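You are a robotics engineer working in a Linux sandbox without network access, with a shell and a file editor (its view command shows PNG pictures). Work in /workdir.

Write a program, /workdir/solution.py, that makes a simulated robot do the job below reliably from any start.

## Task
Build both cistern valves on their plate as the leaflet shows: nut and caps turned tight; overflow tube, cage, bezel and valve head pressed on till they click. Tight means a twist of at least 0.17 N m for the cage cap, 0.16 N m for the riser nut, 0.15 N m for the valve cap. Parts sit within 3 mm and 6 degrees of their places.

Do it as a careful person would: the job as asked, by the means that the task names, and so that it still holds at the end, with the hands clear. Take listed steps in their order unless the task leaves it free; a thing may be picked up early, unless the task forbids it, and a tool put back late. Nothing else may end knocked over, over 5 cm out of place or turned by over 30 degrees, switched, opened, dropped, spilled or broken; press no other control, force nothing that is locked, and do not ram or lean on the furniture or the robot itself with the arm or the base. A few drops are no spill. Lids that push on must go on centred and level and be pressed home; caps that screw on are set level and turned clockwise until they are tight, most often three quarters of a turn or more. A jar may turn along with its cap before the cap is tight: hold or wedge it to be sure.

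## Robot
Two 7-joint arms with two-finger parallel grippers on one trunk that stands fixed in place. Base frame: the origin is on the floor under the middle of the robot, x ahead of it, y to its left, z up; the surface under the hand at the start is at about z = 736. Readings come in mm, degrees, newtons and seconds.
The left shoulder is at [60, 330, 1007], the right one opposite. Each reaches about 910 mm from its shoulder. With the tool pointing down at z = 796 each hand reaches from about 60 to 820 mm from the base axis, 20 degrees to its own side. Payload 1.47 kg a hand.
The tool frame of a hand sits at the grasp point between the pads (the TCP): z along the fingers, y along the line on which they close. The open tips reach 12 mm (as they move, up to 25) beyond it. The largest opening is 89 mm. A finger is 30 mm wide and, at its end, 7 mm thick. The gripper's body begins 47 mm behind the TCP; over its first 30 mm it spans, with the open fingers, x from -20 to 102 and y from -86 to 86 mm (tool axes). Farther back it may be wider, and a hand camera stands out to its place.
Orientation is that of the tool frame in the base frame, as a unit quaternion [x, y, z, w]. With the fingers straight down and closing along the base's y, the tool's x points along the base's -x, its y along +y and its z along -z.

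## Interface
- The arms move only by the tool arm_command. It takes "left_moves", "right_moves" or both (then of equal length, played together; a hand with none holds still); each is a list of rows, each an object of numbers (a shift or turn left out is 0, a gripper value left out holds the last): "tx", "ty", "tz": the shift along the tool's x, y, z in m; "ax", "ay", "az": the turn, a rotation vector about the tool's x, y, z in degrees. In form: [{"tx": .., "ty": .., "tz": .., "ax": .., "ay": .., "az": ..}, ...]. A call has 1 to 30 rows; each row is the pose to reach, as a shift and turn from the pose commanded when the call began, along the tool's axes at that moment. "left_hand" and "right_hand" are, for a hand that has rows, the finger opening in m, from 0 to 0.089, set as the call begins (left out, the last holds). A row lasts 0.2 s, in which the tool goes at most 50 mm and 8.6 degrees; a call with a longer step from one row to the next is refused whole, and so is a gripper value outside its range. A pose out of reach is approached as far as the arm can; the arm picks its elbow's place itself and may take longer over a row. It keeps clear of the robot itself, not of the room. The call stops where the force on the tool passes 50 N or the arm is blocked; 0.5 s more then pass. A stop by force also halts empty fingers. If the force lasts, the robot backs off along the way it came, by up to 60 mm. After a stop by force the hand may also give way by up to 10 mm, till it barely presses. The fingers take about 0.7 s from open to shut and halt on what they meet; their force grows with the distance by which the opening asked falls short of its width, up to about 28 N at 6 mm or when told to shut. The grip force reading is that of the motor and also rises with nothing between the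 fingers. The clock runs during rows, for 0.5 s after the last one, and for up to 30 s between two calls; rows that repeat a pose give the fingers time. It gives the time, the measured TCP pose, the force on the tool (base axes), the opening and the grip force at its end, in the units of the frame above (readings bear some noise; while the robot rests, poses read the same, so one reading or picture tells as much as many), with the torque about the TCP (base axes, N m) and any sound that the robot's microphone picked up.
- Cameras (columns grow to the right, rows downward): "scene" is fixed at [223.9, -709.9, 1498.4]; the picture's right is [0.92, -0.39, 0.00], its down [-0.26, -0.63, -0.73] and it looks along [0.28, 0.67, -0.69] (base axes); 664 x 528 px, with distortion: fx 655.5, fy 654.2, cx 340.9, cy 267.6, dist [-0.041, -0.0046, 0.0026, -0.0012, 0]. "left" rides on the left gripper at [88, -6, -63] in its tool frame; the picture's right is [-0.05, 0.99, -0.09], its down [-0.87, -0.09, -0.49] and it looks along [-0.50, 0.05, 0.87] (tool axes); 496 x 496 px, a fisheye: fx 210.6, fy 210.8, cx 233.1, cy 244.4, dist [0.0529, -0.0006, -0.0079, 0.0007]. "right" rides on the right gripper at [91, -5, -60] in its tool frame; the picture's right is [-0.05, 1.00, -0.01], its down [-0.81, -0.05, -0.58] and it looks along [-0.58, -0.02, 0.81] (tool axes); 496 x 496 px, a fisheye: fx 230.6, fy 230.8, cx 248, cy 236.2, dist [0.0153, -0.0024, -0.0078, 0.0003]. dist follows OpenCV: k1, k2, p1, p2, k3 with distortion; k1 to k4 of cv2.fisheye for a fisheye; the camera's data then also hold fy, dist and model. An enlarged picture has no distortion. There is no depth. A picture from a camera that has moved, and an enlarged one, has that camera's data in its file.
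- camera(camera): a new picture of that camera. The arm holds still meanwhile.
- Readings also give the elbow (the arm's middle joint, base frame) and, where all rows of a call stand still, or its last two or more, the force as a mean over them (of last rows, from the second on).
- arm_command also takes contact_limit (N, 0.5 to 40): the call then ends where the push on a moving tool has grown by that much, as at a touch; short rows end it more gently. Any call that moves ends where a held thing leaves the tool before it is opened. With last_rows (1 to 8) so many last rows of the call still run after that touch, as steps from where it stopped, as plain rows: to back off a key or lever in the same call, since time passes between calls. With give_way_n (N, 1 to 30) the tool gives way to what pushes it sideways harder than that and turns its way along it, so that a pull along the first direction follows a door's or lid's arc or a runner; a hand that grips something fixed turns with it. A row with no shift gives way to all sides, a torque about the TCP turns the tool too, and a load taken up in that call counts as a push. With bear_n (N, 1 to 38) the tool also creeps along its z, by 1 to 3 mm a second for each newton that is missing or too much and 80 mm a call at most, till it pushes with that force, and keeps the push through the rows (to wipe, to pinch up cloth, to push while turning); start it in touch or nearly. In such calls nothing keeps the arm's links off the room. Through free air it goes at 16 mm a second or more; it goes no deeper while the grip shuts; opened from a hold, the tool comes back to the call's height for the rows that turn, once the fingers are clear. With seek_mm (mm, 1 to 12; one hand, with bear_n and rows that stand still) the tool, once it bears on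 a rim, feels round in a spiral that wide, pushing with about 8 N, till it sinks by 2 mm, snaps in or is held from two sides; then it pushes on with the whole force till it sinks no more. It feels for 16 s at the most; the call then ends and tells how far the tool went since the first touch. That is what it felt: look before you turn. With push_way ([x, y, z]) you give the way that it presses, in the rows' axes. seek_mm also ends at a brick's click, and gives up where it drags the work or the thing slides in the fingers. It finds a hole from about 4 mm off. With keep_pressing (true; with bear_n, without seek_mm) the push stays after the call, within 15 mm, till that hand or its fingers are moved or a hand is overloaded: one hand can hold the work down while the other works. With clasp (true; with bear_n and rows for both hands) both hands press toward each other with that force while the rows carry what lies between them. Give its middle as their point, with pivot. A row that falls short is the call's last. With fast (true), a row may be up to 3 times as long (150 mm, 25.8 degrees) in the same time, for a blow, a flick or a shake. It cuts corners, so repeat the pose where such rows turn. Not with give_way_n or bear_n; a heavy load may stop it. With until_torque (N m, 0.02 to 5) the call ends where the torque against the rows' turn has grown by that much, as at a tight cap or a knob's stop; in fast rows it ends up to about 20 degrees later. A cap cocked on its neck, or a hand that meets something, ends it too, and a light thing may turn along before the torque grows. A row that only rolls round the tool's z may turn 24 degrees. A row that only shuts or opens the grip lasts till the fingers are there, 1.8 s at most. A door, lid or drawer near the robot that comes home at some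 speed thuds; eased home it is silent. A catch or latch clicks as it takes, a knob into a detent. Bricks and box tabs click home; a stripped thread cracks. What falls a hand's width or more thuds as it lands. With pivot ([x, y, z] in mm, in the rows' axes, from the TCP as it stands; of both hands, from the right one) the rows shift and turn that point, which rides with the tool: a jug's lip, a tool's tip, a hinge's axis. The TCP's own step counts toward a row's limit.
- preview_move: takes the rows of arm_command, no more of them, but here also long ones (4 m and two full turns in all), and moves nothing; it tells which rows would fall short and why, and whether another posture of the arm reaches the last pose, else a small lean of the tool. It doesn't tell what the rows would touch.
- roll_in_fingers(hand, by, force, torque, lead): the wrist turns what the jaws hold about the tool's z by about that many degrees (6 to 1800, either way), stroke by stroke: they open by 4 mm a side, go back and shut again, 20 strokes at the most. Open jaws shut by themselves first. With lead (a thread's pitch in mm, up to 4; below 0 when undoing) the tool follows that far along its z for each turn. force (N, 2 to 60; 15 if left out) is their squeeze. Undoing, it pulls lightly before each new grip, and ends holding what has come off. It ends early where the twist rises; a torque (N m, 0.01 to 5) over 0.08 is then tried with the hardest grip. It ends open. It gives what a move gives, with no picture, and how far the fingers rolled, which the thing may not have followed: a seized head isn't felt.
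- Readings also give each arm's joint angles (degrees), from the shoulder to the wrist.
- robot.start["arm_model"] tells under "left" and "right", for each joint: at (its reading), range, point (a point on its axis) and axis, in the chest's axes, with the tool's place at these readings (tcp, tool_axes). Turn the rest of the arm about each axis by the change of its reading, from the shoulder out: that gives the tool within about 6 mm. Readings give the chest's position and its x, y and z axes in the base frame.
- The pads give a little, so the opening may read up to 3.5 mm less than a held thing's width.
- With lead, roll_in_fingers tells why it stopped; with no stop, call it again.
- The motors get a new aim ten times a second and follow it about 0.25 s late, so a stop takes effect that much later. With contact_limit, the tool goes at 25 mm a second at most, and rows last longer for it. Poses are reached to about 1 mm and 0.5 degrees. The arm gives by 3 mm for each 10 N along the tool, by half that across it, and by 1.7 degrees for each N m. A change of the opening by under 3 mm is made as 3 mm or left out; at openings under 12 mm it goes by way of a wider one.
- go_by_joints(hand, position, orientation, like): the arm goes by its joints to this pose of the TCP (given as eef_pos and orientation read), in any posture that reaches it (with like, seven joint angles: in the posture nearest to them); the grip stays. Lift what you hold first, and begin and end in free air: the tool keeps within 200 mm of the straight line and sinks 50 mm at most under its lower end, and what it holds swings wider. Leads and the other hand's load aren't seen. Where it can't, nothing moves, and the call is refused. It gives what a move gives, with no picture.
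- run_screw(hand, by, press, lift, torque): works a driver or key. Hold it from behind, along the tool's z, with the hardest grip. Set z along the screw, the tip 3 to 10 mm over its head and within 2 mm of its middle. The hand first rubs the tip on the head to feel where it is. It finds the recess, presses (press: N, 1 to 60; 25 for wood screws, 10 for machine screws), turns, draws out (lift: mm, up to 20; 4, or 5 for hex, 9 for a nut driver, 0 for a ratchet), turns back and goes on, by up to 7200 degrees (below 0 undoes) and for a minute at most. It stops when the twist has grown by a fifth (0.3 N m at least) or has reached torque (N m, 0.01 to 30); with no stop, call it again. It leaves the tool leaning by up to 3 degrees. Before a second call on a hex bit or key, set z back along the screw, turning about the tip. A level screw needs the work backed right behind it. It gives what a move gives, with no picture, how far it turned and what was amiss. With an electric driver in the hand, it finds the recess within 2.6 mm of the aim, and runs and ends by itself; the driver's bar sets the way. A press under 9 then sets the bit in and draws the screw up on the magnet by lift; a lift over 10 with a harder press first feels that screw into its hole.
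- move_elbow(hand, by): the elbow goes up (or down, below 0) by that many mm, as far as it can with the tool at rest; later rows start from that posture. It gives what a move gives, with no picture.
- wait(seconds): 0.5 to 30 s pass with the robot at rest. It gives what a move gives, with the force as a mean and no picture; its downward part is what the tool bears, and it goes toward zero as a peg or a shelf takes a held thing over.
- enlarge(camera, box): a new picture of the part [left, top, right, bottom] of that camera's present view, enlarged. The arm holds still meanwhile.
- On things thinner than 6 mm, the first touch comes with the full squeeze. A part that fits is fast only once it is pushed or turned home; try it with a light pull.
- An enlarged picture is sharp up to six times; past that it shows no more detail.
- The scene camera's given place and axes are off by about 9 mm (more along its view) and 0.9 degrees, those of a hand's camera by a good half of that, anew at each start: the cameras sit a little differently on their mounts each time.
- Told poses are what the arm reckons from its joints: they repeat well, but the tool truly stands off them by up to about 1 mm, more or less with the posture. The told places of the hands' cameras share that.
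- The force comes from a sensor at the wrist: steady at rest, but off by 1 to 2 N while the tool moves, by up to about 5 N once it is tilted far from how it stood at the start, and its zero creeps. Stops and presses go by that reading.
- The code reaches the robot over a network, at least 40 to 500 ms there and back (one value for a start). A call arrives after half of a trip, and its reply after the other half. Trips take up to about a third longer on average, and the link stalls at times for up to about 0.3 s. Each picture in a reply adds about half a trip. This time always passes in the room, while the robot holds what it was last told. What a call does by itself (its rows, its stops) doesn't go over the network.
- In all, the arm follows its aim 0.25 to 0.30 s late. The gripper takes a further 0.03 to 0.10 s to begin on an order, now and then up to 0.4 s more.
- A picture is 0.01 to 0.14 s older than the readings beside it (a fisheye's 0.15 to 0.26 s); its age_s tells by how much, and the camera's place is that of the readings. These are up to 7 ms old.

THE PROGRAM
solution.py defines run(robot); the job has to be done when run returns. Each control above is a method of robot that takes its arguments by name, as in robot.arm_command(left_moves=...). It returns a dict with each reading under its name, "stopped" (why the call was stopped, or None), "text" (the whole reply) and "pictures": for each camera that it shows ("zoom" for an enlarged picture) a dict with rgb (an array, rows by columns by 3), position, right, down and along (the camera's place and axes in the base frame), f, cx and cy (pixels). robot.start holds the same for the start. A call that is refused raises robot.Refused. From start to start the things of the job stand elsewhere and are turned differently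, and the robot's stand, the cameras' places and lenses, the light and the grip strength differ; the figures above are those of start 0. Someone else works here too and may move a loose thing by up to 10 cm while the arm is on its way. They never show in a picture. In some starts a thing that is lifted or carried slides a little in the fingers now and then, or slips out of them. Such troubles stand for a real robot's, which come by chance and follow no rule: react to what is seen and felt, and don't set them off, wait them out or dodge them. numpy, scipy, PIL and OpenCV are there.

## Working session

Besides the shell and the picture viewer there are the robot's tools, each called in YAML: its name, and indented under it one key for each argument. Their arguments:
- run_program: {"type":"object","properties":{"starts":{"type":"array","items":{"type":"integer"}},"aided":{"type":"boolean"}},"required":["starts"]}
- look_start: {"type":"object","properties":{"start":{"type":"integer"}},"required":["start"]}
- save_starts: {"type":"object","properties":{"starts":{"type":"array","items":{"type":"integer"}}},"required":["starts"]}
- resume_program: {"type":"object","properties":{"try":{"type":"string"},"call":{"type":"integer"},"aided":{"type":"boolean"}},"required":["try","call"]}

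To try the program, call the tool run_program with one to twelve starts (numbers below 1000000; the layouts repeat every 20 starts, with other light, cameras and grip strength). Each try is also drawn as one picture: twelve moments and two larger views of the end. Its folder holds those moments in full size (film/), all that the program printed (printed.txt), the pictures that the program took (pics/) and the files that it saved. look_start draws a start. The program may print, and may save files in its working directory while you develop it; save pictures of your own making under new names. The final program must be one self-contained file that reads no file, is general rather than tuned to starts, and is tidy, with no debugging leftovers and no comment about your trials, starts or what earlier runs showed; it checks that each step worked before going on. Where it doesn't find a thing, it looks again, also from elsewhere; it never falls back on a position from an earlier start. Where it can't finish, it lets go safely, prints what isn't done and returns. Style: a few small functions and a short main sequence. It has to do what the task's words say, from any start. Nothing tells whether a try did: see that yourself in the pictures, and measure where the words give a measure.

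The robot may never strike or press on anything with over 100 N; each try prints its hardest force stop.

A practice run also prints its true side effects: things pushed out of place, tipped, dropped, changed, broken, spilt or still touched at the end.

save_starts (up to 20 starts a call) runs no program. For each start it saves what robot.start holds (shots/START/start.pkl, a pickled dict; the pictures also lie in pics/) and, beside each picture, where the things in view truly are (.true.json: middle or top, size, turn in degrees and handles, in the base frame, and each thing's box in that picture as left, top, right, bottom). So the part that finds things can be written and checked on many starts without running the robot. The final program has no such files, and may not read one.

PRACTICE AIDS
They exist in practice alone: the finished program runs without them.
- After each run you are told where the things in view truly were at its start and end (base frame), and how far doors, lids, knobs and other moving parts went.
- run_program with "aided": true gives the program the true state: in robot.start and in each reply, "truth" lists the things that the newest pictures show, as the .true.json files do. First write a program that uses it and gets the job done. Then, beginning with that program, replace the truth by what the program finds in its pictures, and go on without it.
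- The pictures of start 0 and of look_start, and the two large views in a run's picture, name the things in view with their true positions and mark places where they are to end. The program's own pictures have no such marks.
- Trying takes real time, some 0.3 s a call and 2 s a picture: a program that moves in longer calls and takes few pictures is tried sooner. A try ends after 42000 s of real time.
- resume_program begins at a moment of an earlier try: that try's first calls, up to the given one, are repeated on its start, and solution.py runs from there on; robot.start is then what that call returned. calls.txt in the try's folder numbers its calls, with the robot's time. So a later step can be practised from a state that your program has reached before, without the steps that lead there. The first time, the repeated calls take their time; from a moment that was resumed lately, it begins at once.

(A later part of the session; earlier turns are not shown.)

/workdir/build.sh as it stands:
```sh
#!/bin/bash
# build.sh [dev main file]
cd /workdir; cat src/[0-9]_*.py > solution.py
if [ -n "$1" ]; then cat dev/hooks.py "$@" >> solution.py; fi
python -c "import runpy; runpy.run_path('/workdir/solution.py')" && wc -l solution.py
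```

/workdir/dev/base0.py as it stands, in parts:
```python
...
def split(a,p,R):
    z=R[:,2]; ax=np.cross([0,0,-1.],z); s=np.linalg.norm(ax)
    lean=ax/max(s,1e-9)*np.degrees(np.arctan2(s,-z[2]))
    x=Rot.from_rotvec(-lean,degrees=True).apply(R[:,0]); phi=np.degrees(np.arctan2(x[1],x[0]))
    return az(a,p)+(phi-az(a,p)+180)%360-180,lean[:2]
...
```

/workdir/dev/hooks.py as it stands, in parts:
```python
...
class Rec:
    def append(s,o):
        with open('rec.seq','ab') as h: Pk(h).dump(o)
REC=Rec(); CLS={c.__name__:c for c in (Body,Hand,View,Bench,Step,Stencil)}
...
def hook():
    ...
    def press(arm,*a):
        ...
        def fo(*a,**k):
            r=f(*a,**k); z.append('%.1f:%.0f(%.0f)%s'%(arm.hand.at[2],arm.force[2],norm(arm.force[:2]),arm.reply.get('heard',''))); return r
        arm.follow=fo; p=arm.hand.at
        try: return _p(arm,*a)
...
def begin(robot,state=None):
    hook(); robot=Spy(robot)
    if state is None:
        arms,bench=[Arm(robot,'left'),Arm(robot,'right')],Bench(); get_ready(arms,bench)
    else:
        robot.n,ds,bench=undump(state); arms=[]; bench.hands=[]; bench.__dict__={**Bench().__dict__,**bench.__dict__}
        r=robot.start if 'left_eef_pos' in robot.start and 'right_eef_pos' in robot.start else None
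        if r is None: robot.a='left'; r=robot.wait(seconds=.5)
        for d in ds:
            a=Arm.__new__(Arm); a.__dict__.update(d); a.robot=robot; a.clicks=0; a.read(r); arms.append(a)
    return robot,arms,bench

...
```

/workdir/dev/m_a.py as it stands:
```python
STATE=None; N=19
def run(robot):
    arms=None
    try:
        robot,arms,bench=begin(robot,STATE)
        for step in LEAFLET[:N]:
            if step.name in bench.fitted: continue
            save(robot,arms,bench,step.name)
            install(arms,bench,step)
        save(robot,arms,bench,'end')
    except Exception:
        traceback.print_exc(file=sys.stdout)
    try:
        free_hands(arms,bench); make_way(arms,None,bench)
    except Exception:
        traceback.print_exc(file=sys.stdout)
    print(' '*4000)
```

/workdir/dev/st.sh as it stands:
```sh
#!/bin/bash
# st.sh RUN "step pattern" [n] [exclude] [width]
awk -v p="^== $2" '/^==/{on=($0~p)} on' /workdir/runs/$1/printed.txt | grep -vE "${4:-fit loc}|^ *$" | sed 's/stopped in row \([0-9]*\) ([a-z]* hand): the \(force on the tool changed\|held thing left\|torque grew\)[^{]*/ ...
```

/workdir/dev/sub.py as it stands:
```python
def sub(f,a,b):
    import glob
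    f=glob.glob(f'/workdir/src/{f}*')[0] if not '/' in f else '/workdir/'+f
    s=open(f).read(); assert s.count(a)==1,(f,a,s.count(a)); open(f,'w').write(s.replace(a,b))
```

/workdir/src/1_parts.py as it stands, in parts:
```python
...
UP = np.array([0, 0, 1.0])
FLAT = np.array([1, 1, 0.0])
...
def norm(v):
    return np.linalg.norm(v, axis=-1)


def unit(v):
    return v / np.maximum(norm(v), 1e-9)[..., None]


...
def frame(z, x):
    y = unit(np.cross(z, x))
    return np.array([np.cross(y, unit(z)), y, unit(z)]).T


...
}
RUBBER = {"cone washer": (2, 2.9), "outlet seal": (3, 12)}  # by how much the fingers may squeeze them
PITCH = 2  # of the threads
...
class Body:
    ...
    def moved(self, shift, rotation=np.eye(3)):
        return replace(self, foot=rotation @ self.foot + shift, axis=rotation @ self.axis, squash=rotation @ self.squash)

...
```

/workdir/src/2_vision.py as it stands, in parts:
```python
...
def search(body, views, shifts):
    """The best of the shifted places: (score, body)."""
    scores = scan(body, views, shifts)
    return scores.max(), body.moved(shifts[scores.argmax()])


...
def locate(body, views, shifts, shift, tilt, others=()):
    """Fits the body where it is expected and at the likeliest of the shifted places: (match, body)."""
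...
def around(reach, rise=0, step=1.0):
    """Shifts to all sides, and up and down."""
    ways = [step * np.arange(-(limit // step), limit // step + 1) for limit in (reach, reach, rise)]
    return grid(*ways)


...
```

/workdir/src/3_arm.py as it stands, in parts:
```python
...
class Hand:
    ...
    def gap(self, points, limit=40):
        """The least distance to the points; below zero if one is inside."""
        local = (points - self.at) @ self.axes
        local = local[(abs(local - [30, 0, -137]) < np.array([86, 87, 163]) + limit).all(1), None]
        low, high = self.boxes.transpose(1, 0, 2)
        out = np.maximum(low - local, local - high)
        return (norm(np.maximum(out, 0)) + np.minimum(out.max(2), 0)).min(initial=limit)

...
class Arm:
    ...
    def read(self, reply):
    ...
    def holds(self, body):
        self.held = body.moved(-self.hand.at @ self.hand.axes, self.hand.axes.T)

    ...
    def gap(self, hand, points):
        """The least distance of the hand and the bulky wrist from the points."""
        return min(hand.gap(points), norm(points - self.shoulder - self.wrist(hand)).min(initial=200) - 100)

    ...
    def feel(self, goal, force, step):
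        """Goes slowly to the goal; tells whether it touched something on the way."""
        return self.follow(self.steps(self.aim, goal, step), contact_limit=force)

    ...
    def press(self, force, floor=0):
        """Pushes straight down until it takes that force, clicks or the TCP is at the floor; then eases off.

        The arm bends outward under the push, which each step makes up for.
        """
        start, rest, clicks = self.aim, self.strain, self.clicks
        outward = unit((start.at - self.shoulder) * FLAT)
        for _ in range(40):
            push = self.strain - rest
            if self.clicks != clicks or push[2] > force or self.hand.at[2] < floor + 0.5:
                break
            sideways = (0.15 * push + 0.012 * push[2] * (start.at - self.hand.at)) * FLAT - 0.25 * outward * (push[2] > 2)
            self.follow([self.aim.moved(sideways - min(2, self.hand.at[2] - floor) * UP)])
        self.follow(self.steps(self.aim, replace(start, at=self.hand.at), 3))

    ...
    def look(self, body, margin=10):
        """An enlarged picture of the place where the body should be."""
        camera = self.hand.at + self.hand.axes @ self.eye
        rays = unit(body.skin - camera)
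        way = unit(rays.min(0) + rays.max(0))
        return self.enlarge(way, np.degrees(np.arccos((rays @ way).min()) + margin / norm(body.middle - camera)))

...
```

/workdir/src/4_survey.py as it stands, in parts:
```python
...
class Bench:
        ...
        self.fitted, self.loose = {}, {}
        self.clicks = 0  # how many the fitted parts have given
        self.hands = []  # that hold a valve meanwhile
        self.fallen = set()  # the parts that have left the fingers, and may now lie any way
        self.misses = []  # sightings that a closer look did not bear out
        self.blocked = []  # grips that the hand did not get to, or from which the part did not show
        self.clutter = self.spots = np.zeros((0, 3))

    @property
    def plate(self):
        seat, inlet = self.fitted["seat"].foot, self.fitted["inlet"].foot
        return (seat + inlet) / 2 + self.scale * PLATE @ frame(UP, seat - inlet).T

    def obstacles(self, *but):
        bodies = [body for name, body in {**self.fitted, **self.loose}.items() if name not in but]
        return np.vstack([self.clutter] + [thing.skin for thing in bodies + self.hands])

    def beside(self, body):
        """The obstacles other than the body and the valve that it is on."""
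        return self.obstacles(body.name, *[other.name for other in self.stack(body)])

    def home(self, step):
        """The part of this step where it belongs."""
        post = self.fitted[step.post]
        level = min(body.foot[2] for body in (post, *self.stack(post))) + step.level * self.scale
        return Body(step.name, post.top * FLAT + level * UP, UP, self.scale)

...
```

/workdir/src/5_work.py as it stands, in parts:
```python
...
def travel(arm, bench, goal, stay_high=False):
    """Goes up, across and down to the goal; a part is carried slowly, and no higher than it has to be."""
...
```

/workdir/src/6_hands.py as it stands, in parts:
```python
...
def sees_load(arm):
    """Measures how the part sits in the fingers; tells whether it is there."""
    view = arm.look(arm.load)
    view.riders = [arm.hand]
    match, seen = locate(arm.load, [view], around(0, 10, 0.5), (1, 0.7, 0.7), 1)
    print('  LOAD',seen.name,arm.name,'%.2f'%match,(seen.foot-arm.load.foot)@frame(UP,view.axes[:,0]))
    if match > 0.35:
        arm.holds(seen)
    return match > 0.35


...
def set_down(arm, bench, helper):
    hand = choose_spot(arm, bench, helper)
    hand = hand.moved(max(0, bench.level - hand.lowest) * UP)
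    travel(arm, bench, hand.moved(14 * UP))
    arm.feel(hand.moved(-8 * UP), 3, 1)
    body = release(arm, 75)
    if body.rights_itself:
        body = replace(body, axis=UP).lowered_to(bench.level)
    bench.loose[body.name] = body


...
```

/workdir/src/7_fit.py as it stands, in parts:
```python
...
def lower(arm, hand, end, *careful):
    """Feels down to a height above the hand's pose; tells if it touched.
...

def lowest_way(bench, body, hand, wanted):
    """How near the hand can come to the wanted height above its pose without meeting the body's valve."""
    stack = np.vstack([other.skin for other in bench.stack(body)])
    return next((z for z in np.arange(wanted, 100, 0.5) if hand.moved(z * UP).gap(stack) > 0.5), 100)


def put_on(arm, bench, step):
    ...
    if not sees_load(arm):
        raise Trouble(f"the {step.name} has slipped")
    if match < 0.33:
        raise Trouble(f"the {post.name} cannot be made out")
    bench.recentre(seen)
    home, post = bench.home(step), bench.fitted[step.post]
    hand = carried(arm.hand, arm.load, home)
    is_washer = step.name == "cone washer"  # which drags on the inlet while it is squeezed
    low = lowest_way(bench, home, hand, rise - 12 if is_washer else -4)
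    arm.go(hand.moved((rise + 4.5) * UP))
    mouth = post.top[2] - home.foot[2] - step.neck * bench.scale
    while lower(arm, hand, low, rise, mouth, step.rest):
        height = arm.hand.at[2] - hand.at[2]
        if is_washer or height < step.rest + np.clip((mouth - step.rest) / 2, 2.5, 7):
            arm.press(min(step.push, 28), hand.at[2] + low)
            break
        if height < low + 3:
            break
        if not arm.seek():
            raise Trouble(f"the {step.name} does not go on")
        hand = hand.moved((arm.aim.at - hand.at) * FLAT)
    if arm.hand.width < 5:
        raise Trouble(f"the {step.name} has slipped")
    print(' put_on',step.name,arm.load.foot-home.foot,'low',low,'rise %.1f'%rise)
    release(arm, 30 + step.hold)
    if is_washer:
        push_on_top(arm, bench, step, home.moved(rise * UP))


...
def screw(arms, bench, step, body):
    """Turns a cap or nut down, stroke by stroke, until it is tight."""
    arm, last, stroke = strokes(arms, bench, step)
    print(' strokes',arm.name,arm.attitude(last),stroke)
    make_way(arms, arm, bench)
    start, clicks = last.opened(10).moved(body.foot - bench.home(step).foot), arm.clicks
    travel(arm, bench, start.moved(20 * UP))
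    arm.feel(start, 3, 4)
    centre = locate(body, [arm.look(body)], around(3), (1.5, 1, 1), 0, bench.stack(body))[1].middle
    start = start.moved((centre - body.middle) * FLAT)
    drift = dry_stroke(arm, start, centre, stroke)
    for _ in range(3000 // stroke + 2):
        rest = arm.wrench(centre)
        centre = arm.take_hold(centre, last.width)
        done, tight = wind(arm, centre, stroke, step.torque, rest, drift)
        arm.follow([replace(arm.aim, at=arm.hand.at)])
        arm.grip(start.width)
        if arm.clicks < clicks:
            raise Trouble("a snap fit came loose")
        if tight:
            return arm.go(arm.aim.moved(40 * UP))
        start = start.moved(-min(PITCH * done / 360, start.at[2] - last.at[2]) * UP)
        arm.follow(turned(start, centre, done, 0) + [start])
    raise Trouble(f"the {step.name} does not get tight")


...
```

```bash
cd /workdir && cat dev/nut.py; awk '/^== riser nut/{f=1} /^== float spacer/{f=0} f' runs/072_start48/printed.txt | grep -v "held\|LOAD\|contact" | sed 's/([0-9,-]*)//g; s/  */ /g; s/:0\./:/g' | cut -c1-150 | tail -48
```

```text
import re,glob,sys,numpy as np
name=sys.argv[1]
for f in sorted(sum((glob.glob(f'runs/{a}*/printed.txt') for a in sys.argv[2:]),[])):
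    t=open(f).read()
    m=re.search(r'== %s at.*?(?=\n== |\Z)'%name,t,re.S)
    if not m: continue
    s=m[0]; s=re.sub(r'  #\d+ [^\n]*\n','',s)
    L=[[(float(a),float(b)) for a,b in re.findall(r' (\d+):(-?\d\.\d\d)\(',l)] for l in s.split('\n') if re.match(r' -?\d+:-?\d\.\d\d\(',l)]
    L=[l for l in L if l]
    if not L: continue
    H=re.findall(r' after \S+ col \S+ \[.* (\S+) *\]',s)
    print(f[5:8]+f[14:16].strip('/').rjust(3),'deg %4.0f'%sum(l[-1][0] for l in L),'h',*H[:3],'max/stroke',' '.join('%.0f'%(100*max(b for a,b in l)) for l in L[-9:-1]),'| end',' '.join('%.0f'%(100*b) for a,b in L[-1][-7:]))
 fit loc [508, 505] 0.71 riser pipe [543.16 10.19 777.74] ax[-0.04 -0.08] s1.071 [ 0.56 -0.15 -1.43]
 measure riser pipe left 0.71 [-0.19 0.55 -1.43]
 fit loc [509] 0.80 riser nut [542.96 10.76 895.96] ax[-0.03 -0.05] s1.071 [0.14 0.3 0.21]
 lower #527 [ 27.5 113.48 92.5 13. ] 116.1<0.5> 115.0<0.9> 113.9<0.5> 113.2<0.5> 112.1<1.0> 112.0<0.9> 111.0<0.5> 109.9<0.4>0 94.9<0.3> 93.8<0.3> 92.5
 put_on riser nut [ 0.26 0.21 27.45] low 27.5 rise 113.5
 fit loc [530] 0.69 riser nut [542.94 10.52 775.92] ax[-0.17 0.27] s1.071 [-0.22 0.32 15.31]
 fit [530] 0.07 riser pipe [543.27 10.48 777.77] ax[-0.04 -0.08] s1.071
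 after 0.69 col 0.2 [-0.22 0.32 15.31] left riser nut hid 0.07
 strokes right [ 25.71 30.64 106.28] 180
 #536 untwist right [35.0, -4.8, -1.3, 97.5, -0.2, 87.2, 0.1] None
 fit loc [540] 0.17 riser nut [539.2 6.78 776.02] ax[-0. -0.] s1.071 [-3.97 -3.42 0.1 ]
 24:06 48:06 72:09 96:11 98:08 122:10 146:03 170:08 180:10
 24:01 48:02 72:02 96:02 120:01 144:03 168:-0.00 180:00
 24:01 48:-0.05 72:-0.00 96:-0.05 120:-0.02 144:01 168:-0.05 180:01
 24:03 48:02 72:01 96:10 120:04 144:03 168:05 180:08
 24:02 48:03 72:02 96:07 120:-0.00 144:00 168:06 180:02
 24:09 48:01 72:07 96:06 120:03 144:06 168:13 170:10 180:10
 24:03 48:-0.07 72:-0.02 96:02 120:01 144:05 168:02 180:01
 24:05 48:03 72:01 96:05 120:-0.05 144:03 168:01 180:05
 24:04 48:-0.02 72:04 96:08 120:07 144:05 168:04 180:-0.02
 24:03 48:-0.03 72:-0.00 96:01 120:-0.01 144:06 168:04 180:-0.03
 24:06 48:02 72:11 96:08 120:03 144:05 168:10 180:12
 24:-0.04 48:-0.01 72:04 96:03 120:-0.03 144:01 168:04 180:-0.02
 24:04 48:03 72:-0.00 96:-0.01 120:01 144:-0.01 168:01 180:-0.02
 24:02 48:-0.04 72:01 96:02 120:-0.04 144:-0.03 168:-0.06 180:-0.03
 24:07 48:00 72:04 96:05 120:-0.03 144:01 168:-0.01 180:-0.00
 24:-0.01 48:-0.07 72:-0.02 96:-0.00 120:-0.07 144:-0.10 168:-0.07 180:-0.07
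 24:07 48:-0.01 72:06 96:05 120:-0.02 144:03 168:-0.02 180:-0.01
 24:-0.01 48:-0.05 72:00 96:02 120:-0.00 144:-0.05 168:00 180:-0.04
At the riser nut: the riser nut does not get tight.
 #854 untwist right [-34.9, -4.5, 2.9, 97.0, 0.3, 87.6, -0.5] None
 fit loc [859] 0.67 riser nut [543.25 10.29 765.94] ax[-0.55 0.67] s1.071 [0.08 0.09 5.33]
 fit [859] 0.18 riser pipe [543.01 10.27 777.76] ax[-0.04 -0.08] s1.071
 after 0.67 col 0.5 [0.08 0.09 5.33] left riser nut hid 0.18
 fit loc [860] 0.67 riser nut [543.22 10.26 765.88] ax[-0.5 0.65] s1.071 [0.06 0.07 5.28]
 fit [860] 0.19 riser pipe [543.09 10.32 777.77] ax[-0.04 -0.08] s1.071
 after 0.67 col 0.4 [0.06 0.07 5.28] left riser nut hid 0.19
 strokes right [ 25.71 30.64 106.28] 180
 fit loc [867] 0.00 riser nut [543.17 10.2 765.88] ax[0. 0.] s1.071 [0. 0. 0.]
 24:06 48:03 72:08 96:03 120:06 144:03 168:02 180:11
 24:-0.05 48:02 72:05 96:03 120:-0.02 144:05 168:01 180:14
 24:02 48:06 72:06 96:04 120:04 144:00 168:-0.00 180:07
 24:00 48:05 #936 1564s arm_ r {'until_torque': np.float64(0.13)} 3 [536.3, -5.7, 793.3] F [1.2, 0.8, 0.7] M [-0.03, 0.12, 0.14] w 41.9 27.3 stopped i
 71:10 73:36
 #943 untwist right [-33.0, -4.5, 1.3, 97.0, 0.3, 87.6, -0.4] None
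 fit loc [948] 0.61 riser nut [543.11 10.69 761.89] ax[ 0.54 -0.57] s1.071 [-0.05 0.49 1.28]
 fit [948] 0.15 riser pipe [543. 10.03 777.72] ax[-0.04 -0.08] s1.071
 after 0.61 col 0.3 [-0.05 0.49 1.28] left riser nut hid 0.15
```

```bash
cd /workdir && for d in runs/07[12]* runs/060*; do awk '/^ strokes/{s=$0; f=1} f&&/fit loc/{print s, $0; f=0}' $d/printed.txt | sed 's/  */ /g; s/strokes //; s/fit loc//; s/\[[ 0-9.-]*\] ax\[[^]]*\] s[0-9.]*//' | grep nut | sed "s/^/${d:5}/"; done; grep -h "#[0-9]* \['" runs/072*/printed.txt | cut -c1-200;  dev/st.sh 072_start59 "full flush float" 100 "fit \|stock\|contact\|held\|press" 330 | tail -16; dev/st.sh 072_start41 "full flush float" 14 "fit \|stock\|held\|press" 200
```

```text
071_start24 right [ 20. 34.64 116.15] 180  [519] 0.39 riser nut  [0.05 0.85 0.02]
072_start25 right [ 20. 34.64 128.21] 180  [681] 0.53 riser nut  [ 0.88 -0.71 -0.04]
072_start40 right [ 13.68 37.59 125.54] 180  [522] 0.00 riser nut  [0. 0. 0.]
072_start41 right [ 25.71 30.64 114.83] 180  [523] 0.65 riser nut  [-0.16 0.25 0.19]
072_start42 left [ 37.59 13.68 139.96] 150  [553] 0.54 riser nut  [-0.19 -0.59 0.03]
072_start43 right [ 6.95 39.39 132.53] 180  [516] 0.59 riser nut  [ 0.04 -0.48 -0.06]
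072_start46 right [ 25.71 30.64 106.88] 180  [514] 0.57 riser nut  [ 1.25 0.65 -0.09]
072_start48 right [ 25.71 30.64 106.28] 180  [540] 0.17 riser nut  [-3.97 -3.42 0.1 ]
072_start48 right [ 25.71 30.64 106.28] 180  [867] 0.00 riser nut  [0. 0. 0.]
072_start49 right [ 20. 34.64 115.34] 180  [527] 0.59 riser nut  [-0.06 0.32 -0.12]
072_start56 right [ 30.64 25.71 113.13] 180  [548] 0.09 riser nut  [ 0.18 -0.14 -0.03]
072_start59 right [ 20. 34.64 112.88] 170  [523] 0.70 riser nut  [ 0.4 -0.02 0.02]
060_start12 right [ 20. 34.64 116.89] 180  [749] 0.00 riser nut  [0. 0. 0.]
060_start24 right [ 20. 34.64 115.95] 180  [601] 0.49 riser nut  [0.52 0.94 0.01]
060_start25 right [ 13.68 37.59 138.04] 180  [532] 0.53 riser nut  [-2.19 -0.71 0.08]
060_start25 right [ 13.68 37.59 138.04] 180  [1145] 0.46 riser nut  [-1.81 -0.2 -0. ]
060_start27 right [ 34.64 -20. 39.42] 40  [528] 0.33 riser nut  [ 0.58 -0.12 -0.03]
060_start31 right [ 30.64 25.71 114.09] 180  [562] 0.24 riser nut  [-0.09 0.74 -0.02]
060_start35 left [ 39.39 -6.95 110.15] 120  [599] 0.11 riser nut  [-3.11 -3.15 -0. ]
060_start39 right [ 20. 34.64 112.82] 170  [529] 0.55 riser nut  [ 0.69 -0.24 0.03]
  #739 ['right: row 5 (row 5: joint 6, 7 at its end (1 is at the shoulder); short by 22.0 mm and 1.0 degrees)'] [31.1, 31.9, 15.9, 53.9, 171.6, -95.1, -175.7]
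  #720 ['right: row 4 (row 4: joint 5, 6, 7 at its end (1 is at the shoulder); short by 12.0 mm and 0.0 degrees)'] [32.0, 35.6, 9.7, 50.0, 174.4, -94.6, -175.1]
 #929 1229s arm_ l {'contact_limit': 3} 8 [480.3 134.8 888.9] F [0.1 -1.2 0.1] M [0.16 -0.07 0.0] w 40.3 27.9 row4 force on the tool changed 
 lower #929 [-4. 31.94 31.94 0.] 21.0<0.6>-1(1) end [0.36 -0.55]
 press #933 [6. 878.48] 880.8:3(1) 880.3:6(2) 879.9:7(2) 879.9:1(1) drift [0.1 -0.5]
 press #939 [6. 878.48] 879.0:2(1) 878.6:3(1) 878.6:1(2) drift [-0.3 -0.1]
 seek True [481.7 134. 878.58]
 #940 1239s arm_ l {'contact_limit': 3} 6 [482.4 133.5 885.0] F [0.3 -1.6 -0.1] M [0.16 -0.1 0.01] w 40.3 28.3 row3 force on the tool changed 
 lower #940 [-4. 31.94 31.94 0.] 17.1<0.8>-1(0) end [0.89 0.19]
 press #944 [6. 874.58] 877.4:3(1) 877.1:6(1) 875.4:7(2) 875.4:0(1) drift [-1.6 0.1]
 seek True [480.8 133.6 875.38]
 lower #951 [-4. 31.94 31.94 0.] 3.0<0.6> 2.3<0.8> 0.8<0.8>0(1) 0.1<1.0> 0.2<0.9> -0.3<0.4>2(0) -0.4<0.4>4(1) end [0.19 -0.31]
 press #954 [4. 856.45] 859.8:7(1) 859.6:11(2) 859.9:2(1) drift [0.2 -0.4]
 put_on full flush float [1.26 -0.44 -0.56] low -4.0 rise 31.9
 fit loc [957] 0.78 full flush float [480.14 133.78 831.58] ax[0.12 -0.01] s0.962 [-1.11 0.63 -0.66]
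 fit [957] 0.15 overflow tube [481.15 133.32 764.22] ax[0.01 -0.15] s0.962
 after 0.78 col 0.7 [-1.11 0.63 -0.66] left full flush float hid 0.15
 TRUE full flush float [480.0 134.0 846.0] yaw -67.0 tilt 0 levels [91.42 108.05]
== full flush float at call 809 1275s
 grip right [594.28 -429.54 767.09] [-0. 0. 0.55] w 42.4 22
 fit loc [815 812] 0.89 full flush float [597.8 -430.12 740.69] ax[0. 0.] s1.001 [3.52 -0.59 1.34]
 measure full flush float right 0.89 col 0.3 [-0.09 3.57 1.34]
 #818 1292s arm_ r {'contact_limit': 3} 11 [598.3 -430.6 751.5] F [-0.4 0.2 -0.2] M [-0.07 -0.02 -0.01] w 64.0 0.0 row10 force on the tool changed 
 press #820 [2. 754.57] 759.8:2(1) 759.9:-0(1) drift [-0.9 -0.9]
 TOUCH full flush float right -0.63 table 0.08
 #827 1302s arm_ r {'right_hand': 0.0} 1 [597.3 -430.3 759.3] F [-0.4 0.5 -0.8] M [-0.1 -0.06 0.01] w 0.0 22.5 
 close full flush float 42.4 -42.4
 #828 1304s arm_ r {'right_hand': 0.0464} 1 [597.3 -430.3 759.3] F [-0.2 0.4 -0.9] M [-0.09 -0.03 0.01] w 46.7 0.0 
At the full flush float: the fingers missed the full flush float.
stock 10 level 740.0 scale 1.001 centre button [318. -423. 753.]; valve head [334. -49. 755.]; fill float [421. 133. 760.]; ring button [436. 221. 752.]; valve cap [622. 386. 749.]; valve cage [774. 2
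 grip right [523.15 -385.18 767.58] [-0. 0. -3.21] w 42.4 22
 fit loc [850 847] 0.85 full flush float [523.27 -385.48 739.56] ax[0. -0.] s1.001 [0.12 -0.3 -0.29]
```

```bash
cd /workdir && for s in 43 49; do awk '/^== riser nut/{f=1} /^== float spacer/{f=0} f' runs/072_start$s/printed.txt | sed 's/([0-9,-]*)//g; s/  */ /g; s/:0\./:/g' | grep -B3 -A3 "short by" | cut -c1-220; done; grep -c "leant\|blocked" runs/072*/printed.txt | tr '\n' ' '
```

```text
 24:06 48:04 72:02 96:00 120:-0.01 144:-0.02 168:05 180:03
 24:02 48:01 72:04 96:03 120:04 144:03 #733 1086s arm_ r {'until_torque': np.float64(0.13)} 3 [454.8, -1.5, 785.2] F [2.1, 0.3, 0.0] M [0.18, -0.14, 0.16] w 40.8 25.9 stopped in row 3 (right hand): the torque grew by the
 168:01 170:51
 #739 ['right: row 5 (row 5: joint 6, 7 at its end (1 is at the shoulder); short by 22.0 mm and 1.0 degrees)'] [31.1, 31.9, 15.9, 53.9, 171.6, -95.1, -175.7]
 #740 untwist right [29.5, -5.1, 8.5, 99.1, 0.9, 85.9, -0.6] None
 fit loc [743] 0.73 riser nut [471.27 -0.87 762.51] ax[-0.79 -0.25] s1.056 [-0.04 -0.07 1. ]
 fit [743] 0.12 riser pipe [471.28 -0.75 778.39] ax[0. 0.11] s1.056
 24:08 48:06 72:05 96:09 120:08 144:07 168:01 180:04
 24:05 48:-0.00 72:06 96:09 120:09 #714 989s arm_ r {'until_torque': np.float64(0.13)} 3 [479.6, -13.9, 794.5] F [-2.7, 2.4, -0.8] M [-0.18, -0.45, -0.15] w 38.7 26.6 stopped in row 3 (right hand): the torque grew by the
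 144:03 146:55
 #720 ['right: row 4 (row 4: joint 5, 6, 7 at its end (1 is at the shoulder); short by 12.0 mm and 0.0 degrees)'] [32.0, 35.6, 9.7, 50.0, 174.4, -94.6, -175.1]
 #721 untwist right [48.4, -4.5, -11.5, 95.7, -1.0, 88.4, 0.6] None
 fit loc [724] 0.67 riser nut [494.56 -12.66 761.66] ax[0.31 0.45] s1.003 [0.15 0.17 0.92]
 fit [724] 0.13 riser pipe [494.77 -12.67 776.6 ] ax[-0.02 0.06] s1.003
runs/072_start25/printed.txt:0 runs/072_start40/printed.txt:0 runs/072_start41/printed.txt:0 runs/072_start42/printed.txt:0 runs/072_start43/printed.txt:0 runs/072_start46/printed.txt:0 runs/072_start48/printed.txt:0 runs/072_start49/printed.txt:0 runs/072_start50/printed.txt:0 runs/072_start53/printed.txt:0 runs/072_start56/printed.txt:0 runs/072_start59/printed.txt:0 
```

```bash
cd /workdir && python - <<'E'
exec(open('/workdir/dev/sub.py').read())
sub('1_','"cone washer": (2, 2.9)','"cone washer": (3.3, 4.9)')
sub('6_','''    match, seen = locate(arm.load, [view], around(0, 10, 0.5), (1, 0.7, 0.7), 1)
''','''    slides = np.outer(np.arange(-35 if arm.gripping else -10, 10, 0.5), UP)
    match, seen = locate(arm.load, [view], slides, (1, 0.7, 0.7), 1)
''')
sub('6_','''        arm.holds(seen)
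    return match > 0.35
''','''        arm.holds(seen)
    return match > 0.35 and not arm.shut
''')
sub('3_','''    @property
    def gripping(self):
        return self.hand.width > 5 and self.reply''','''    @property
    def shut(self):
        return self.hand.width < 5

    @property
    def gripping(self):
        return not self.shut and self.reply''')
sub('6_','''    travel(arm, bench, hand.moved(14 * UP))
    arm.feel(hand.moved(-8 * UP), 3, 1)
''','''    travel(arm, bench, hand.moved(35 * UP))
    if not arm.feel(hand.moved(10 * UP), 4, 4):
        arm.feel(hand.moved(-8 * UP), 3, 1)
''')
sub('7_','''    while lower(arm, hand, low, rise, mouth, step.rest):''','''    while lower(arm, hand, low, rise, mouth, step.rest) and not arm.shut:''')
sub('7_','''    if arm.hand.width < 5:
        raise''','''    if arm.shut:
        raise''')
sub('7_','''def lowest_way(bench, body, hand, wanted):
    """How near the hand can come to the wanted height above its pose without meeting the body's valve."""
    stack = np.vstack([other.skin for other in bench.stack(body)])
    return next((z for z in np.arange(wanted, 100, 0.5) if hand.moved(z * UP).gap(stack) > 0.5), 100)
''','''def lowest_way(bench, step, hand, wanted):
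    """How near the hand can come to the wanted height above its pose without meeting the step's valve."""
    stack, least = np.vstack([other.skin for other in bench.stack(bench.home(step))]), 0.5 if step.push > 4 else 1.5
    return next((z for z in np.arange(wanted, 100, 0.5) if hand.moved(z * UP).gap(stack) > least), 100)
''')
sub('7_','lowest_way(bench, home, hand,','lowest_way(bench, step, hand,')
sub('7_','lowest_way(bench, body, hand,','lowest_way(bench, step, hand,')
sub('3_','''            if self.clicks != clicks or push[2] > force or self.hand.at[2] < floor + 0.5:
                break
''','''            if self.clicks > clicks or push[2] > force or self.hand.at[2] < floor + 0.5:
                break
            clicks = self.clicks
''')
sub('7_','''    centre = locate(body, [arm.look(body)], around(3), (1.5, 1, 1), 0, bench.stack(body))[1].middle
''','''    match, seen = locate(body, [arm.look(body)], around(3), (1.5, 1, 1), 0, bench.stack(body))
    centre = (seen if match > 0.35 else body).middle
''')
E
sed "s#STATE=None; N=19#STATE='/workdir/runs/072_start48/state1451.pkl'; N=16#" dev/m_a.py > dev/m_b.py; ./build.sh dev/m_b.py
```

```text
1759 solution.py
```

resume_program:
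  try: "072_start48"
  call: 1451
  aided: true

```text
start 48: the program ran to its end; ended at 2772 s after 223 calls; force stops 0; side effects: none; picture: runs/074_start48/film.png
truly, at the start (base frame, mm): outlet seal middle [616.0, 458.0, 748.0], turned 127.0 degrees; half flush float middle [390.0, 365.0, 752.0], turned 165.0 degrees; float spacer middle [477.0, -144.0, 748.0], turned -40.0 degrees; full flush float middle [725.0, -257.0, 748.0], turned -131.0 degrees; ring button middle [500.0, -201.0, 751.0], turned 85.0 degrees; centre button middle [422.0, -22.0, 753.0], turned 160.0 degrees; cone washer middle [366.0, 208.0, 743.0], turned 41.0 degrees; grit filter middle [442.0, 113.0, 750.0], turned -53.0 degrees; riser pipe middle [644.0, -83.0, 787.0], turned -3.0 degrees; float stop middle [340.0, 506.0, 746.0], turned -143.0 degrees; fill float middle [654.0, -159.0, 760.0], turned -154.0 degrees; diaphragm middle [635.0, 127.0, 747.0], turned -98.0 degrees; overflow tube middle [687.0, 66.0, 757.0], turned -143.0 degrees; valve cage middle [741.0, 411.0, 774.0], turned -28.0 degrees; cage cap middle [420.0, -282.0, 751.0], turned -85.0 degrees; button bezel middle [722.0, 106.0, 754.0], turned -160.0 degrees
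truly, at the end (base frame, mm): outlet seal middle [543.0, 144.0, 766.0], turned -36.0 degrees; half flush float middle [543.0, 144.0, 807.0], turned 135.0 degrees; float spacer middle [543.0, 143.0, 830.0], turned 7.0 degrees; full flush float middle [543.0, 144.0, 848.0], turned -56.0 degrees; ring button middle [500.0, -201.0, 751.0], turned 85.0 degrees; centre button middle [422.0, -22.0, 753.0], turned 160.0 degrees; cone washer middle [543.0, 10.0, 774.0], turned 74.0 degrees; grit filter middle [542.0, 10.0, 810.0], turned -83.0 degrees; riser pipe middle [542.0, 10.0, 826.0], turned -47.0 degrees; float stop middle [542.0, 10.0, 793.0], turned 160.0 degrees; fill float middle [543.0, 10.0, 822.0], turned -94.0 degrees; diaphragm middle [542.0, 10.0, 889.0], turned -128.0 degrees; overflow tube middle [543.0, 144.0, 819.0], turned 179.0 degrees; valve cage middle [542.0, 144.0, 822.0], turned 67.0 degrees; cage cap middle [542.0, 144.0, 886.0], turned -75.0 degrees; button bezel middle [542.0, 144.0, 904.0], turned -25.0 degrees
```

```bash
cd /workdir && dev/st.sh 074_start48 "button bezel" 100 "fit \|stock\|contact\|held\|_hand'" 300 | tail -22
```

```text
 press #1595 [46. 940.49] 943.8:5(2) 943.7:8(3) 943.7:11(3) 943.6:14(3) 944.0:16(5) 943.8:20(6) 943.8:23(6) 943.8:26(6) 943.7:28(6) 943.6:31(6) 943.5:33(7) 942.1:34(8)pop 944.7:4(1) 944.5:4(2) 943.7:9(3) 944.1:16(7) 943.6:9(2) 943.0:10(1) 942.8:12(2) 942.5:15(2) 942.2:17(2) 942.0:18(2) 940.2:19(1) 9
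 #1597 2644s arm_ l {'left_hand': 0.0609} 1 [540.9 145.1 943.5] F [0.0 0.1 -2.0] M [-0.03 0.01 -0.01] w 61.1 0.1 
 #1601 untwist left [10.9 -5.0 9.6 97.6 0.9 87.1 -0.8] None
 #1605 2664s arm_ l {'left_hand': 0.0555} 1 [534.3 147.6 827.3] F [-0.4 0.3 -1.5] M [-0.15 -0.24 -0.12] w 55.0 0.0 
 #1606 2666s arm_ l {'left_hand': 0.0525} 1 [534.3 147.6 827.3] F [-0.6 0.1 -1.5] M [-0.14 -0.24 -0.1] w 53.1 3.1 
 #1607 2667s arm_ l {'left_hand': 0.0} 1 [534.2 147.6 827.4] F [-0.6 0.5 -1.3] M [-0.16 -0.24 -0.13] w 53.1 26.0 
 #1615 2676s arm_ l {} 1 [533.1 147.4 825.8] F [-4.3 1.3 21.4] M [-0.11 -0.3 -0.04] w 53.1 26.8 {'heard': 'snap'}
 press #1616 [36. 821.02] 827.9:2(2) 827.9:6(3) 827.8:8(3) 827.7:12(3) 827.6:15(5) 827.5:18(5) 827.4:20(4) 826.4:21(4)snap 826.6:-2(2) drift [-0.7 -0.4]
 #1617 2679s arm_ l {'left_hand': 0.0675} 1 [532.4 147.9 825.9] F [-0.2 0.0 -1.5] M [-0.12 -0.22 -0.09] w 67.5 0.1 
 lower #1631 [-6.5 0. -2.5] 2.4<0.2> 1.5<0.3> 0.7<0.2> -0.3<0.8> -0.7<0.4> -1.3<0.2> -2.6<0.1> -3.0<0.1>1(0) -3.1<0.2>4(1) end [-0.03 -0.22]
 #1636 2707s arm_ l {} 1 [542.0 144.6 942.4] F [-4.8 1.1 15.4] M [0.02 0.3 0.01] w 42.9 3.4 {'heard': 'pop'}
 press #1647 [46. 940.49] 943.9:5(1) 944.0:8(2) 944.0:9(2) 943.9:12(3) 943.0:15(5)pop 943.9:20(4) 943.8:21(4) 943.7:24(4) 943.6:26(5) 943.5:29(6) 944.0:34(6) 942.8:35(8) 943.2:37(9) 942.0:40(11) 940.7:39(9) 944.2:3(1) drift [-0.9 0.3]
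 #1648 2726s arm_ l {'contact_limit': 8} 3 [540.7 145.1 943.3] F [-0.3 0.3 -2.0] M [-0.06 -0.03 -0.02] w 40.6 0.0 row3 held thing left 
 #1650 2729s arm_ l {'left_hand': 0.0609} 1 [540.8 144.9 944.6] F [-0.2 0.4 -2.1] M [-0.07 -0.01 -0.02] w 60.8 0.1 
 #1654 untwist left [20.7 -4.9 0.5 97.5 -0.1 87.1 0.0] None
 #1660 2752s arm_ l {'left_hand': 0.0555} 1 [534.8 147.6 827.5] F [-0.6 0.7 -1.8] M [-0.19 -0.28 -0.15] w 56.0 0.1 
 #1661 2753s arm_ l {'left_hand': 0.0525} 1 [534.8 147.5 827.5] F [-0.7 0.3 -1.6] M [-0.18 -0.3 -0.15] w 53.1 1.6 
 #1662 2754s arm_ l {'left_hand': 0.0} 1 [534.7 147.5 827.6] F [-0.3 0.3 -1.6] M [-0.21 -0.29 -0.16] w 53.1 26.0 
 #1669 2762s arm_ l {} 1 [533.7 147.6 827.2] F [-4.3 2.5 21.2] M [-0.18 -0.35 -0.14] w 53.1 25.9 {'heard': 'snap'}
 press #1670 [36. 821.02] 828.2:2(2) 828.2:5(3) 828.1:8(2) 828.1:13(4) 828.0:15(4) 827.8:18(3) 827.8:21(5)snap 828.0:-2(1) drift [-1.1 0.]
 #1671 2765s arm_ l {'left_hand': 0.0675} 1 [533.5 147.5 827.4] F [-0.5 0.6 -1.9] M [-0.2 -0.29 -0.16] w 67.5 0.1 
A click is missing at the button bezel.
```

```bash
cd /workdir && dev/st.sh 074_start48 "button bezel" 100 "fit \|stock\|contact\|held\|_hand'\|lower\|\[36" 620 | head -18 | tail -14; python - <<'E'
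import glob,re
for name in ('overflow tube','valve cage','valve head','button bezel'):
  out=[]
  for f in sorted(glob.glob('/workdir/runs/0[5-7]*/printed.txt')):
    t=open(f,errors='ignore').read()
    m=re.search(r'== %s at.*?(?=\n== |\Z)'%name,t,re.S)
    if not m: continue
    o=[]
    for l in m[0].split('\n'):
        if l.startswith('  press') and re.search(r'\[ ?(28|46)\.',l):
            p=re.findall(r':(-?\d+)\((\d+)\)(\w*)',l)
            ev=[a+c[0] for a,b,c in p if c]
            o.append(('G' if '28.' in l[:24] else 'T')+(','.join(ev) if ev else '%d-'%max(int(a) for a,b,c in p)))
    if o: out.append(f[24:26].strip('/')+':'+'/'.join(o[:4]))
  print(name,' '.join(out))
E
```

```text
 #1460 2448s arm_ l {'contact_limit': 3} 11 [721.9 105.8 756.4] F [0.0 0.0 -1.4] M [-0.01 -0.01 -0.01] w 72.3 0.1 row10 force on the tool changed 
 press #1462 [2. 750.97] 757.0:1(1) 757.0:-1(0) drift [0.1 0.]
 TOUCH button bezel left 0.00 table 0.08
 #1464 2454s arm_ l {'left_hand': 0.0} 1 [723.5 105.7 774.6] F [-0.3 0.0 -2.1] M [-0.02 -0.03 -0.01] w 50.6 28.0 
 close button bezel 50.9 -0.3
 fit loc [1466] 0.58 button bezel [722.9 105.55 769.23] ax[-0.08 -0.11] s1.071 [0.16 0.01 -0.46]
 LOAD button bezel left 0.58 [-0.04 -0.15 -0.46]
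 held [0.54 -0.04 36.33] [0.09 0.03] [([0.9 0.5 0.6] 0)]
 fit loc [1472 1469] 0.79 cage cap [542.28 144.53 873.81] ax[0. 0.] s1.071 [0.29 0.06 0.06]
 measure cage cap left 0.79 [-0.17 0.24 0.06]
 fit loc [1473] 0.77 button bezel [542.49 144.9 919.5] ax[0.3 0.3] s1.071 [0.3 0.19 -0.14]
 LOAD button bezel left 0.77 [-0.3 0.2 -0.14]
 held [0.73 -0.35 36.47] [0.1 -0.04] [([-0.4 1.0 -0.1] 0)]
 lower #1490 [-4. 9.47 9.47 2.5] 12.5<1.2> 11.7<0.9> 10.2<0.3> 10.1<0.3> 8.3<0.5> 7.2<0.3> 6.9<0.1> 5.6<0.1> 4.7<0.3> 4.8<0.3> 3.5<0.1> 2.3<0.0> 1.5<0.3> 0.5<0.2>1(0) 0.5<0.2>2(0) 0.4<0.1>3(0) end [-0.12 -0.02]
overflow tube p:G19s p:G18s p:G19s p:G28s 0:G15s 1:G29s p:G19s p:G19s p:G25s p:G30s p:G23s p:G19s p:G21s 1:G28s 2:G20s 3:G18s p:G18s p:G24s p:G17s 1:G28-/T29s 4:G27s 5:G30s 7:G30s 8:G28s 2:G24s 4:G22s 5:G26s 7:G20s 1:G28-/T45s 5:G30s 6:G21s 9:G20s 4:G17s 5:G23s 0:G24s 1:G17s 2:G22s 3:G30s 6:G30s 8:G18s 9:G19s 6:G28s 9:G19s
valve cage p:G24-/T28s p:G19s 0:G25-/T30s p:G21s p:G23-/T30s p:G24-/T27s p:G21s p:G21s p:G22-/T18s 2:G22s 3:G21s p:G24-/T5s p:G25-/T29s p:G20s 1:G20s 4:G26-/T28s 7:G22s 8:G22s 2:G21s 4:G23-/T32s 7:G21s 1:G20s 5:G23-/T26- 4:G23-/T20s 5:G21s 0:G24-/T28s 1:G23s 2:G20s 3:G24-/T28s 6:G21s 8:G19s 6:G21s 9:G22s
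valve head p:G22s 0:G24s p:G13s p:G21s p:G23s p:G13s p:G12s p:G21s 2:G22s 3:G20s p:G20s p:G13s p:G23s 1:G19s 4:G23s 7:G14s 8:G22s 2:G18s 4:G23s 7:G22s 1:G21s 5:G18s 4:G25s 5:G22s 0:G16s 1:G22s 2:G20s 3:G21s 6:G19s 8:G14s 6:G21s 9:G19s
button bezel 0:G30s p:G24-/T22s p:G18s p:G29s p:G18s p:G25s p:G27s 2:G21s 3:G24-/T26s p:G24s p:G17s p:G23-/T31s 1:G23-/T16p 4:G21s 7:G14s 8:G23-/T35s 2:G19s 4:G27s 7:G21s 1:G22-/T13s 5:G18s 4:G24s 5:G26-/T31s 0:G27s 1:G27s 2:G24s 3:G23s 6:G20s 8:G20-/T10p/T16p/T16p 6:G27-/T13p/T27s 9:G20s 8:G20-/T28s/T34p/T15p
```

```bash
cd /workdir && sed -i 's/ a.clicks=0;//' dev/hooks.py && python - <<'E'
import glob,re,numpy as np
for name in ('overflow tube','valve cage','valve head','button bezel'):
  out=[]
  for f in sorted(glob.glob('/workdir/runs/0[67]*/printed.txt')):
    t=open(f,errors='ignore').read()
    m=re.search(r'== %s at.*?(?=\n== |\Z)'%name,t,re.S)
    if not m: continue
    for l in m[0].split('\n'):
        k=re.search(r"arm_ (.) .*? (\[[^]]*\]) F (\[[^]]*\]) M (\[[^]]*\]).*heard': '(\w)",l)
        if k:
            p,F,M=[np.array(eval(k[i])) for i in (2,3,4)]
            o=(p-[60,330 if k[1]=='l' else -330,0])*[1,1,0]; d=np.linalg.norm(o); o/=d; c=np.cross([0,0,1],o)*(1 if k[1]=='l' else -1)
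            s=F+np.cross(M,[0,0,1])/.15
            out.append('%s%s d%.0f z%.0f(%.1f,%.1f)'%(k[1],k[5].replace('s','').upper(),d,F[2],s@o,s@c))
  print(name,'; '.join(out))
E
```

```text
overflow tube l d479 z24(-4.6,0.2); l d489 z22(-3.6,-1.1); l d566 z26(-7.8,1.3); r d547 z20(-4.0,1.1); r d647 z45(-8.2,-2.0); l d578 z30(-4.3,0.9); r d591 z21(-2.0,-0.1); r d627 z20(-5.6,0.2); l d490 z17(-3.7,1.6); l d565 z23(-7.7,0.5); r d613 z24(-5.1,0.4); l d550 z17(-3.7,0.3); l d439 z22(-4.8,0.3); l d452 z30(-4.8,1.8); l d527 z30(-4.8,1.5); r d677 z18(-4.3,-1.3); l d474 z19(-3.8,-3.1); r d593 z28(-5.9,1.4); r d627 z19(-0.4,0.6)
valve cage l d477 z21(-5.5,-0.0); l d491 z32(-6.3,0.0); r d547 z21(-3.4,-1.3); r d651 z20(0.3,-2.0); l d576 z2(1.0,0.5); l d488 z20(-4.8,0.1); l d565 z21(-2.6,2.6); l d482 z28(-4.3,-0.3); l d549 z23(-5.1,0.3); l d439 z20(-2.2,-0.7); l d448 z28(-8.6,2.6); l d526 z21(-1.5,0.2); l d517 z19(-5.3,0.0); r d592 z21(-2.5,1.3); l d464 z22(-2.8,-1.5)
valve head l d560 z18(0.8,-0.0); l d557 z23(-1.2,-2.5); r d471 z22(-1.1,-3.3); r d590 z21(0.9,-2.2); l d629 z18(1.2,1.8); l d557 z25(-1.9,-0.6); r d487 z22(-0.7,4.1); l d559 z16(-2.8,1.2); r d498 z22(1.5,-1.8); l d504 z20(-0.4,-1.2); l d527 z21(-0.5,2.5); l d587 z19(1.5,0.5); l d579 z14(-1.1,0.2); r d523 z21(1.4,0.1); l d534 z19(2.4,-2.2)
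button bezel r d581 z19(-0.4,2.1); l d489 z27(-5.8,-0.8); r d553 z21(-2.3,-1.2); r d652 z13(2.0,-2.2); l d578 z18(-2.0,0.6); l d489 z24(-2.0,-1.8); l d565 z31(-0.8,3.4); l d482 z27(-4.3,1.3); r d571 z27(-3.8,-0.1); l d439 z24(-2.8,-1.3); r d613 z23(-2.1,2.5); l d526 z20(-3.2,-0.4); lP d517 z10(-1.3,0.2); l d507 z14(-6.0,0.2); lP d517 z16(-1.4,-0.3); l d509 z20(-4.4,0.0); lP d516 z16(-1.8,-0.2); l d508 z15(-4.7,0.1); lP d625 z13(-0.1,0.4); l d617 z24(-6.1,-0.2); r d589 z27(-2.7,1.0); r d626 z20(-2.3,0.1); l d517 z28(-2.6,0.5); lP d515 z34(-5.9,-0.0); l d507 z21(-6.6,-0.4); lP d516 z15(-3.0,-0.1); l d508 z21(-7.5,1.1)
```

```bash
cd /workdir && python - <<'E'
exec(open('/workdir/dev/sub.py').read())
sub('3_','''        outward = unit((start.at - self.shoulder) * FLAT)
        for _ in range(40):
''','''        outward, lag = unit((start.at - self.shoulder) * FLAT), -1
        for _ in range(40):
''')
sub('3_','''            clicks = self.clicks
            sideways = (0.15 * push + 0.012 * push[2] * (start.at - self.hand.at)) * FLAT - 0.25 * outward * (push[2] > 2)
''','''            clicks, last_lag, lag = self.clicks, lag, self.hand.at[2] - self.aim.at[2]
            sideways = (0.15 * push + 0.012 * push[2] * (start.at - self.hand.at)) * FLAT - 0.4 * (lag - last_lag) * outward
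''')
sub('dev/hooks.py',"""z.append('%.1f:%.0f(%.0f)%s'%(arm.hand.at[2],arm.force[2],norm(arm.force[:2]),arm.reply.get('heard',''))); return r
        arm.follow=fo; p=arm.hand.at""","""z.append('%.1f:%.0f(%.0f,%.0f)%s'%(arm.hand.at[2]%100,arm.force[2],*((arm.strain-S)@O)[:2],arm.reply.get('heard',''))); REC.append(('press',arm.robot.n,arm.name,p,a,(arm.aim.at-arm.hand.at)@O,(arm.hand.at-p)@O,(arm.force-F)@O,(arm.strain-S)@O)); return r
        arm.follow=fo; p=arm.hand.at; S=arm.strain; F=arm.force; O=frame(UP,p-arm.shoulder)""")
E
./build.sh dev/m_b.py
```

```text
1759 solution.py
```

resume_program:
  try: "072_start48"
  call: 1451
  aided: true

```text
start 48: the program ran to its end; ended at 2547 s after 80 calls; force stops 0; side effects: none; picture: runs/075_start48/film.png
truly, at the start (base frame, mm): outlet seal middle [616.0, 458.0, 748.0], turned 127.0 degrees; half flush float middle [390.0, 365.0, 752.0], turned 165.0 degrees; float spacer middle [477.0, -144.0, 748.0], turned -40.0 degrees; full flush float middle [725.0, -257.0, 748.0], turned -131.0 degrees; ring button middle [500.0, -201.0, 751.0], turned 85.0 degrees; centre button middle [422.0, -22.0, 753.0], turned 160.0 degrees; cone washer middle [366.0, 208.0, 743.0], turned 41.0 degrees; grit filter middle [442.0, 113.0, 750.0], turned -53.0 degrees; riser pipe middle [644.0, -83.0, 787.0], turned -3.0 degrees; float stop middle [340.0, 506.0, 746.0], turned -143.0 degrees; fill float middle [654.0, -159.0, 760.0], turned -154.0 degrees; diaphragm middle [635.0, 127.0, 747.0], turned -98.0 degrees; overflow tube middle [687.0, 66.0, 757.0], turned -143.0 degrees; valve cage middle [741.0, 411.0, 774.0], turned -28.0 degrees; cage cap middle [420.0, -282.0, 751.0], turned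 -85.0 degrees; button bezel middle [722.0, 106.0, 754.0], turned -160.0 degrees
truly, at the end (base frame, mm): outlet seal middle [543.0, 144.0, 766.0], turned -36.0 degrees; ring button middle [500.0, -201.0, 751.0], turned 85.0 degrees; centre button middle [422.0, -22.0, 753.0], turned 160.0 degrees; riser pipe middle [542.0, 10.0, 826.0], turned -47.0 degrees; float stop middle [542.0, 10.0, 793.0], turned 160.0 degrees; fill float middle [543.0, 10.0, 822.0], turned -94.0 degrees; diaphragm middle [542.0, 10.0, 889.0], turned -128.0 degrees; valve cage middle [542.0, 144.0, 822.0], turned 67.0 degrees; cage cap middle [542.0, 144.0, 886.0], turned -74.0 degrees; button bezel middle [542.0, 144.0, 904.0], turned -24.0 degrees; riser nut middle [543.0, 10.0, 774.0], turned -44.0 degrees; valve head middle [542.0, 10.0, 875.0], turned -48.0 degrees; valve cap middle [490.0, 446.0, 748.0], turned 12.0 degrees; tube holder middle [591.0, 275.0, 746.0], turned -128.0 degrees
```

```bash
cd /workdir && dev/st.sh 075_start48 "button bezel" 100 "fit \|stock\|contact\|held\|_hand'\|lower" 620 | grep "press\|heard\|missing"
```

```text
 press #1463 [2. 750.3] 56.9:1(1,-0) 56.8:2(2,0) 56.9:-1(0,-0) drift [-0.5 0.2]
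 press #1502 [28. 922.58] 26.9:3(1,-0) 26.9:6(1,0) 26.8:9(0,0) 26.8:11(1,0) 26.7:13(1,-0) 26.7:16(1,0) 26.6:18(0,0) 25.5:20(-0,0) 24.5:20(1,0) 22.5:20(1,0) 22.8:-1(1,-0) drift [-0.6 -0.1]
 #1525 2535s arm_ l {} 1 [539.8 146.2 943.7] F [-0.2 -0.1 1.0] M [-0.03 -0.01 -0.02] w 36.8 0.0 row1 held thing left {'heard': 'snap'}
 press #1526 [46. 940.87] 45.1:4(1,0) 45.5:9(-1,0) 45.0:10(-0,-0) 45.0:13(-1,-0) 44.9:16(-1,0) 44.8:18(-1,1) 44.7:20(-1,0) 44.6:22(-1,-0) 44.3:1(0,-0)snap 44.5:1(-0,-0) drift [-2.6 2.]
```

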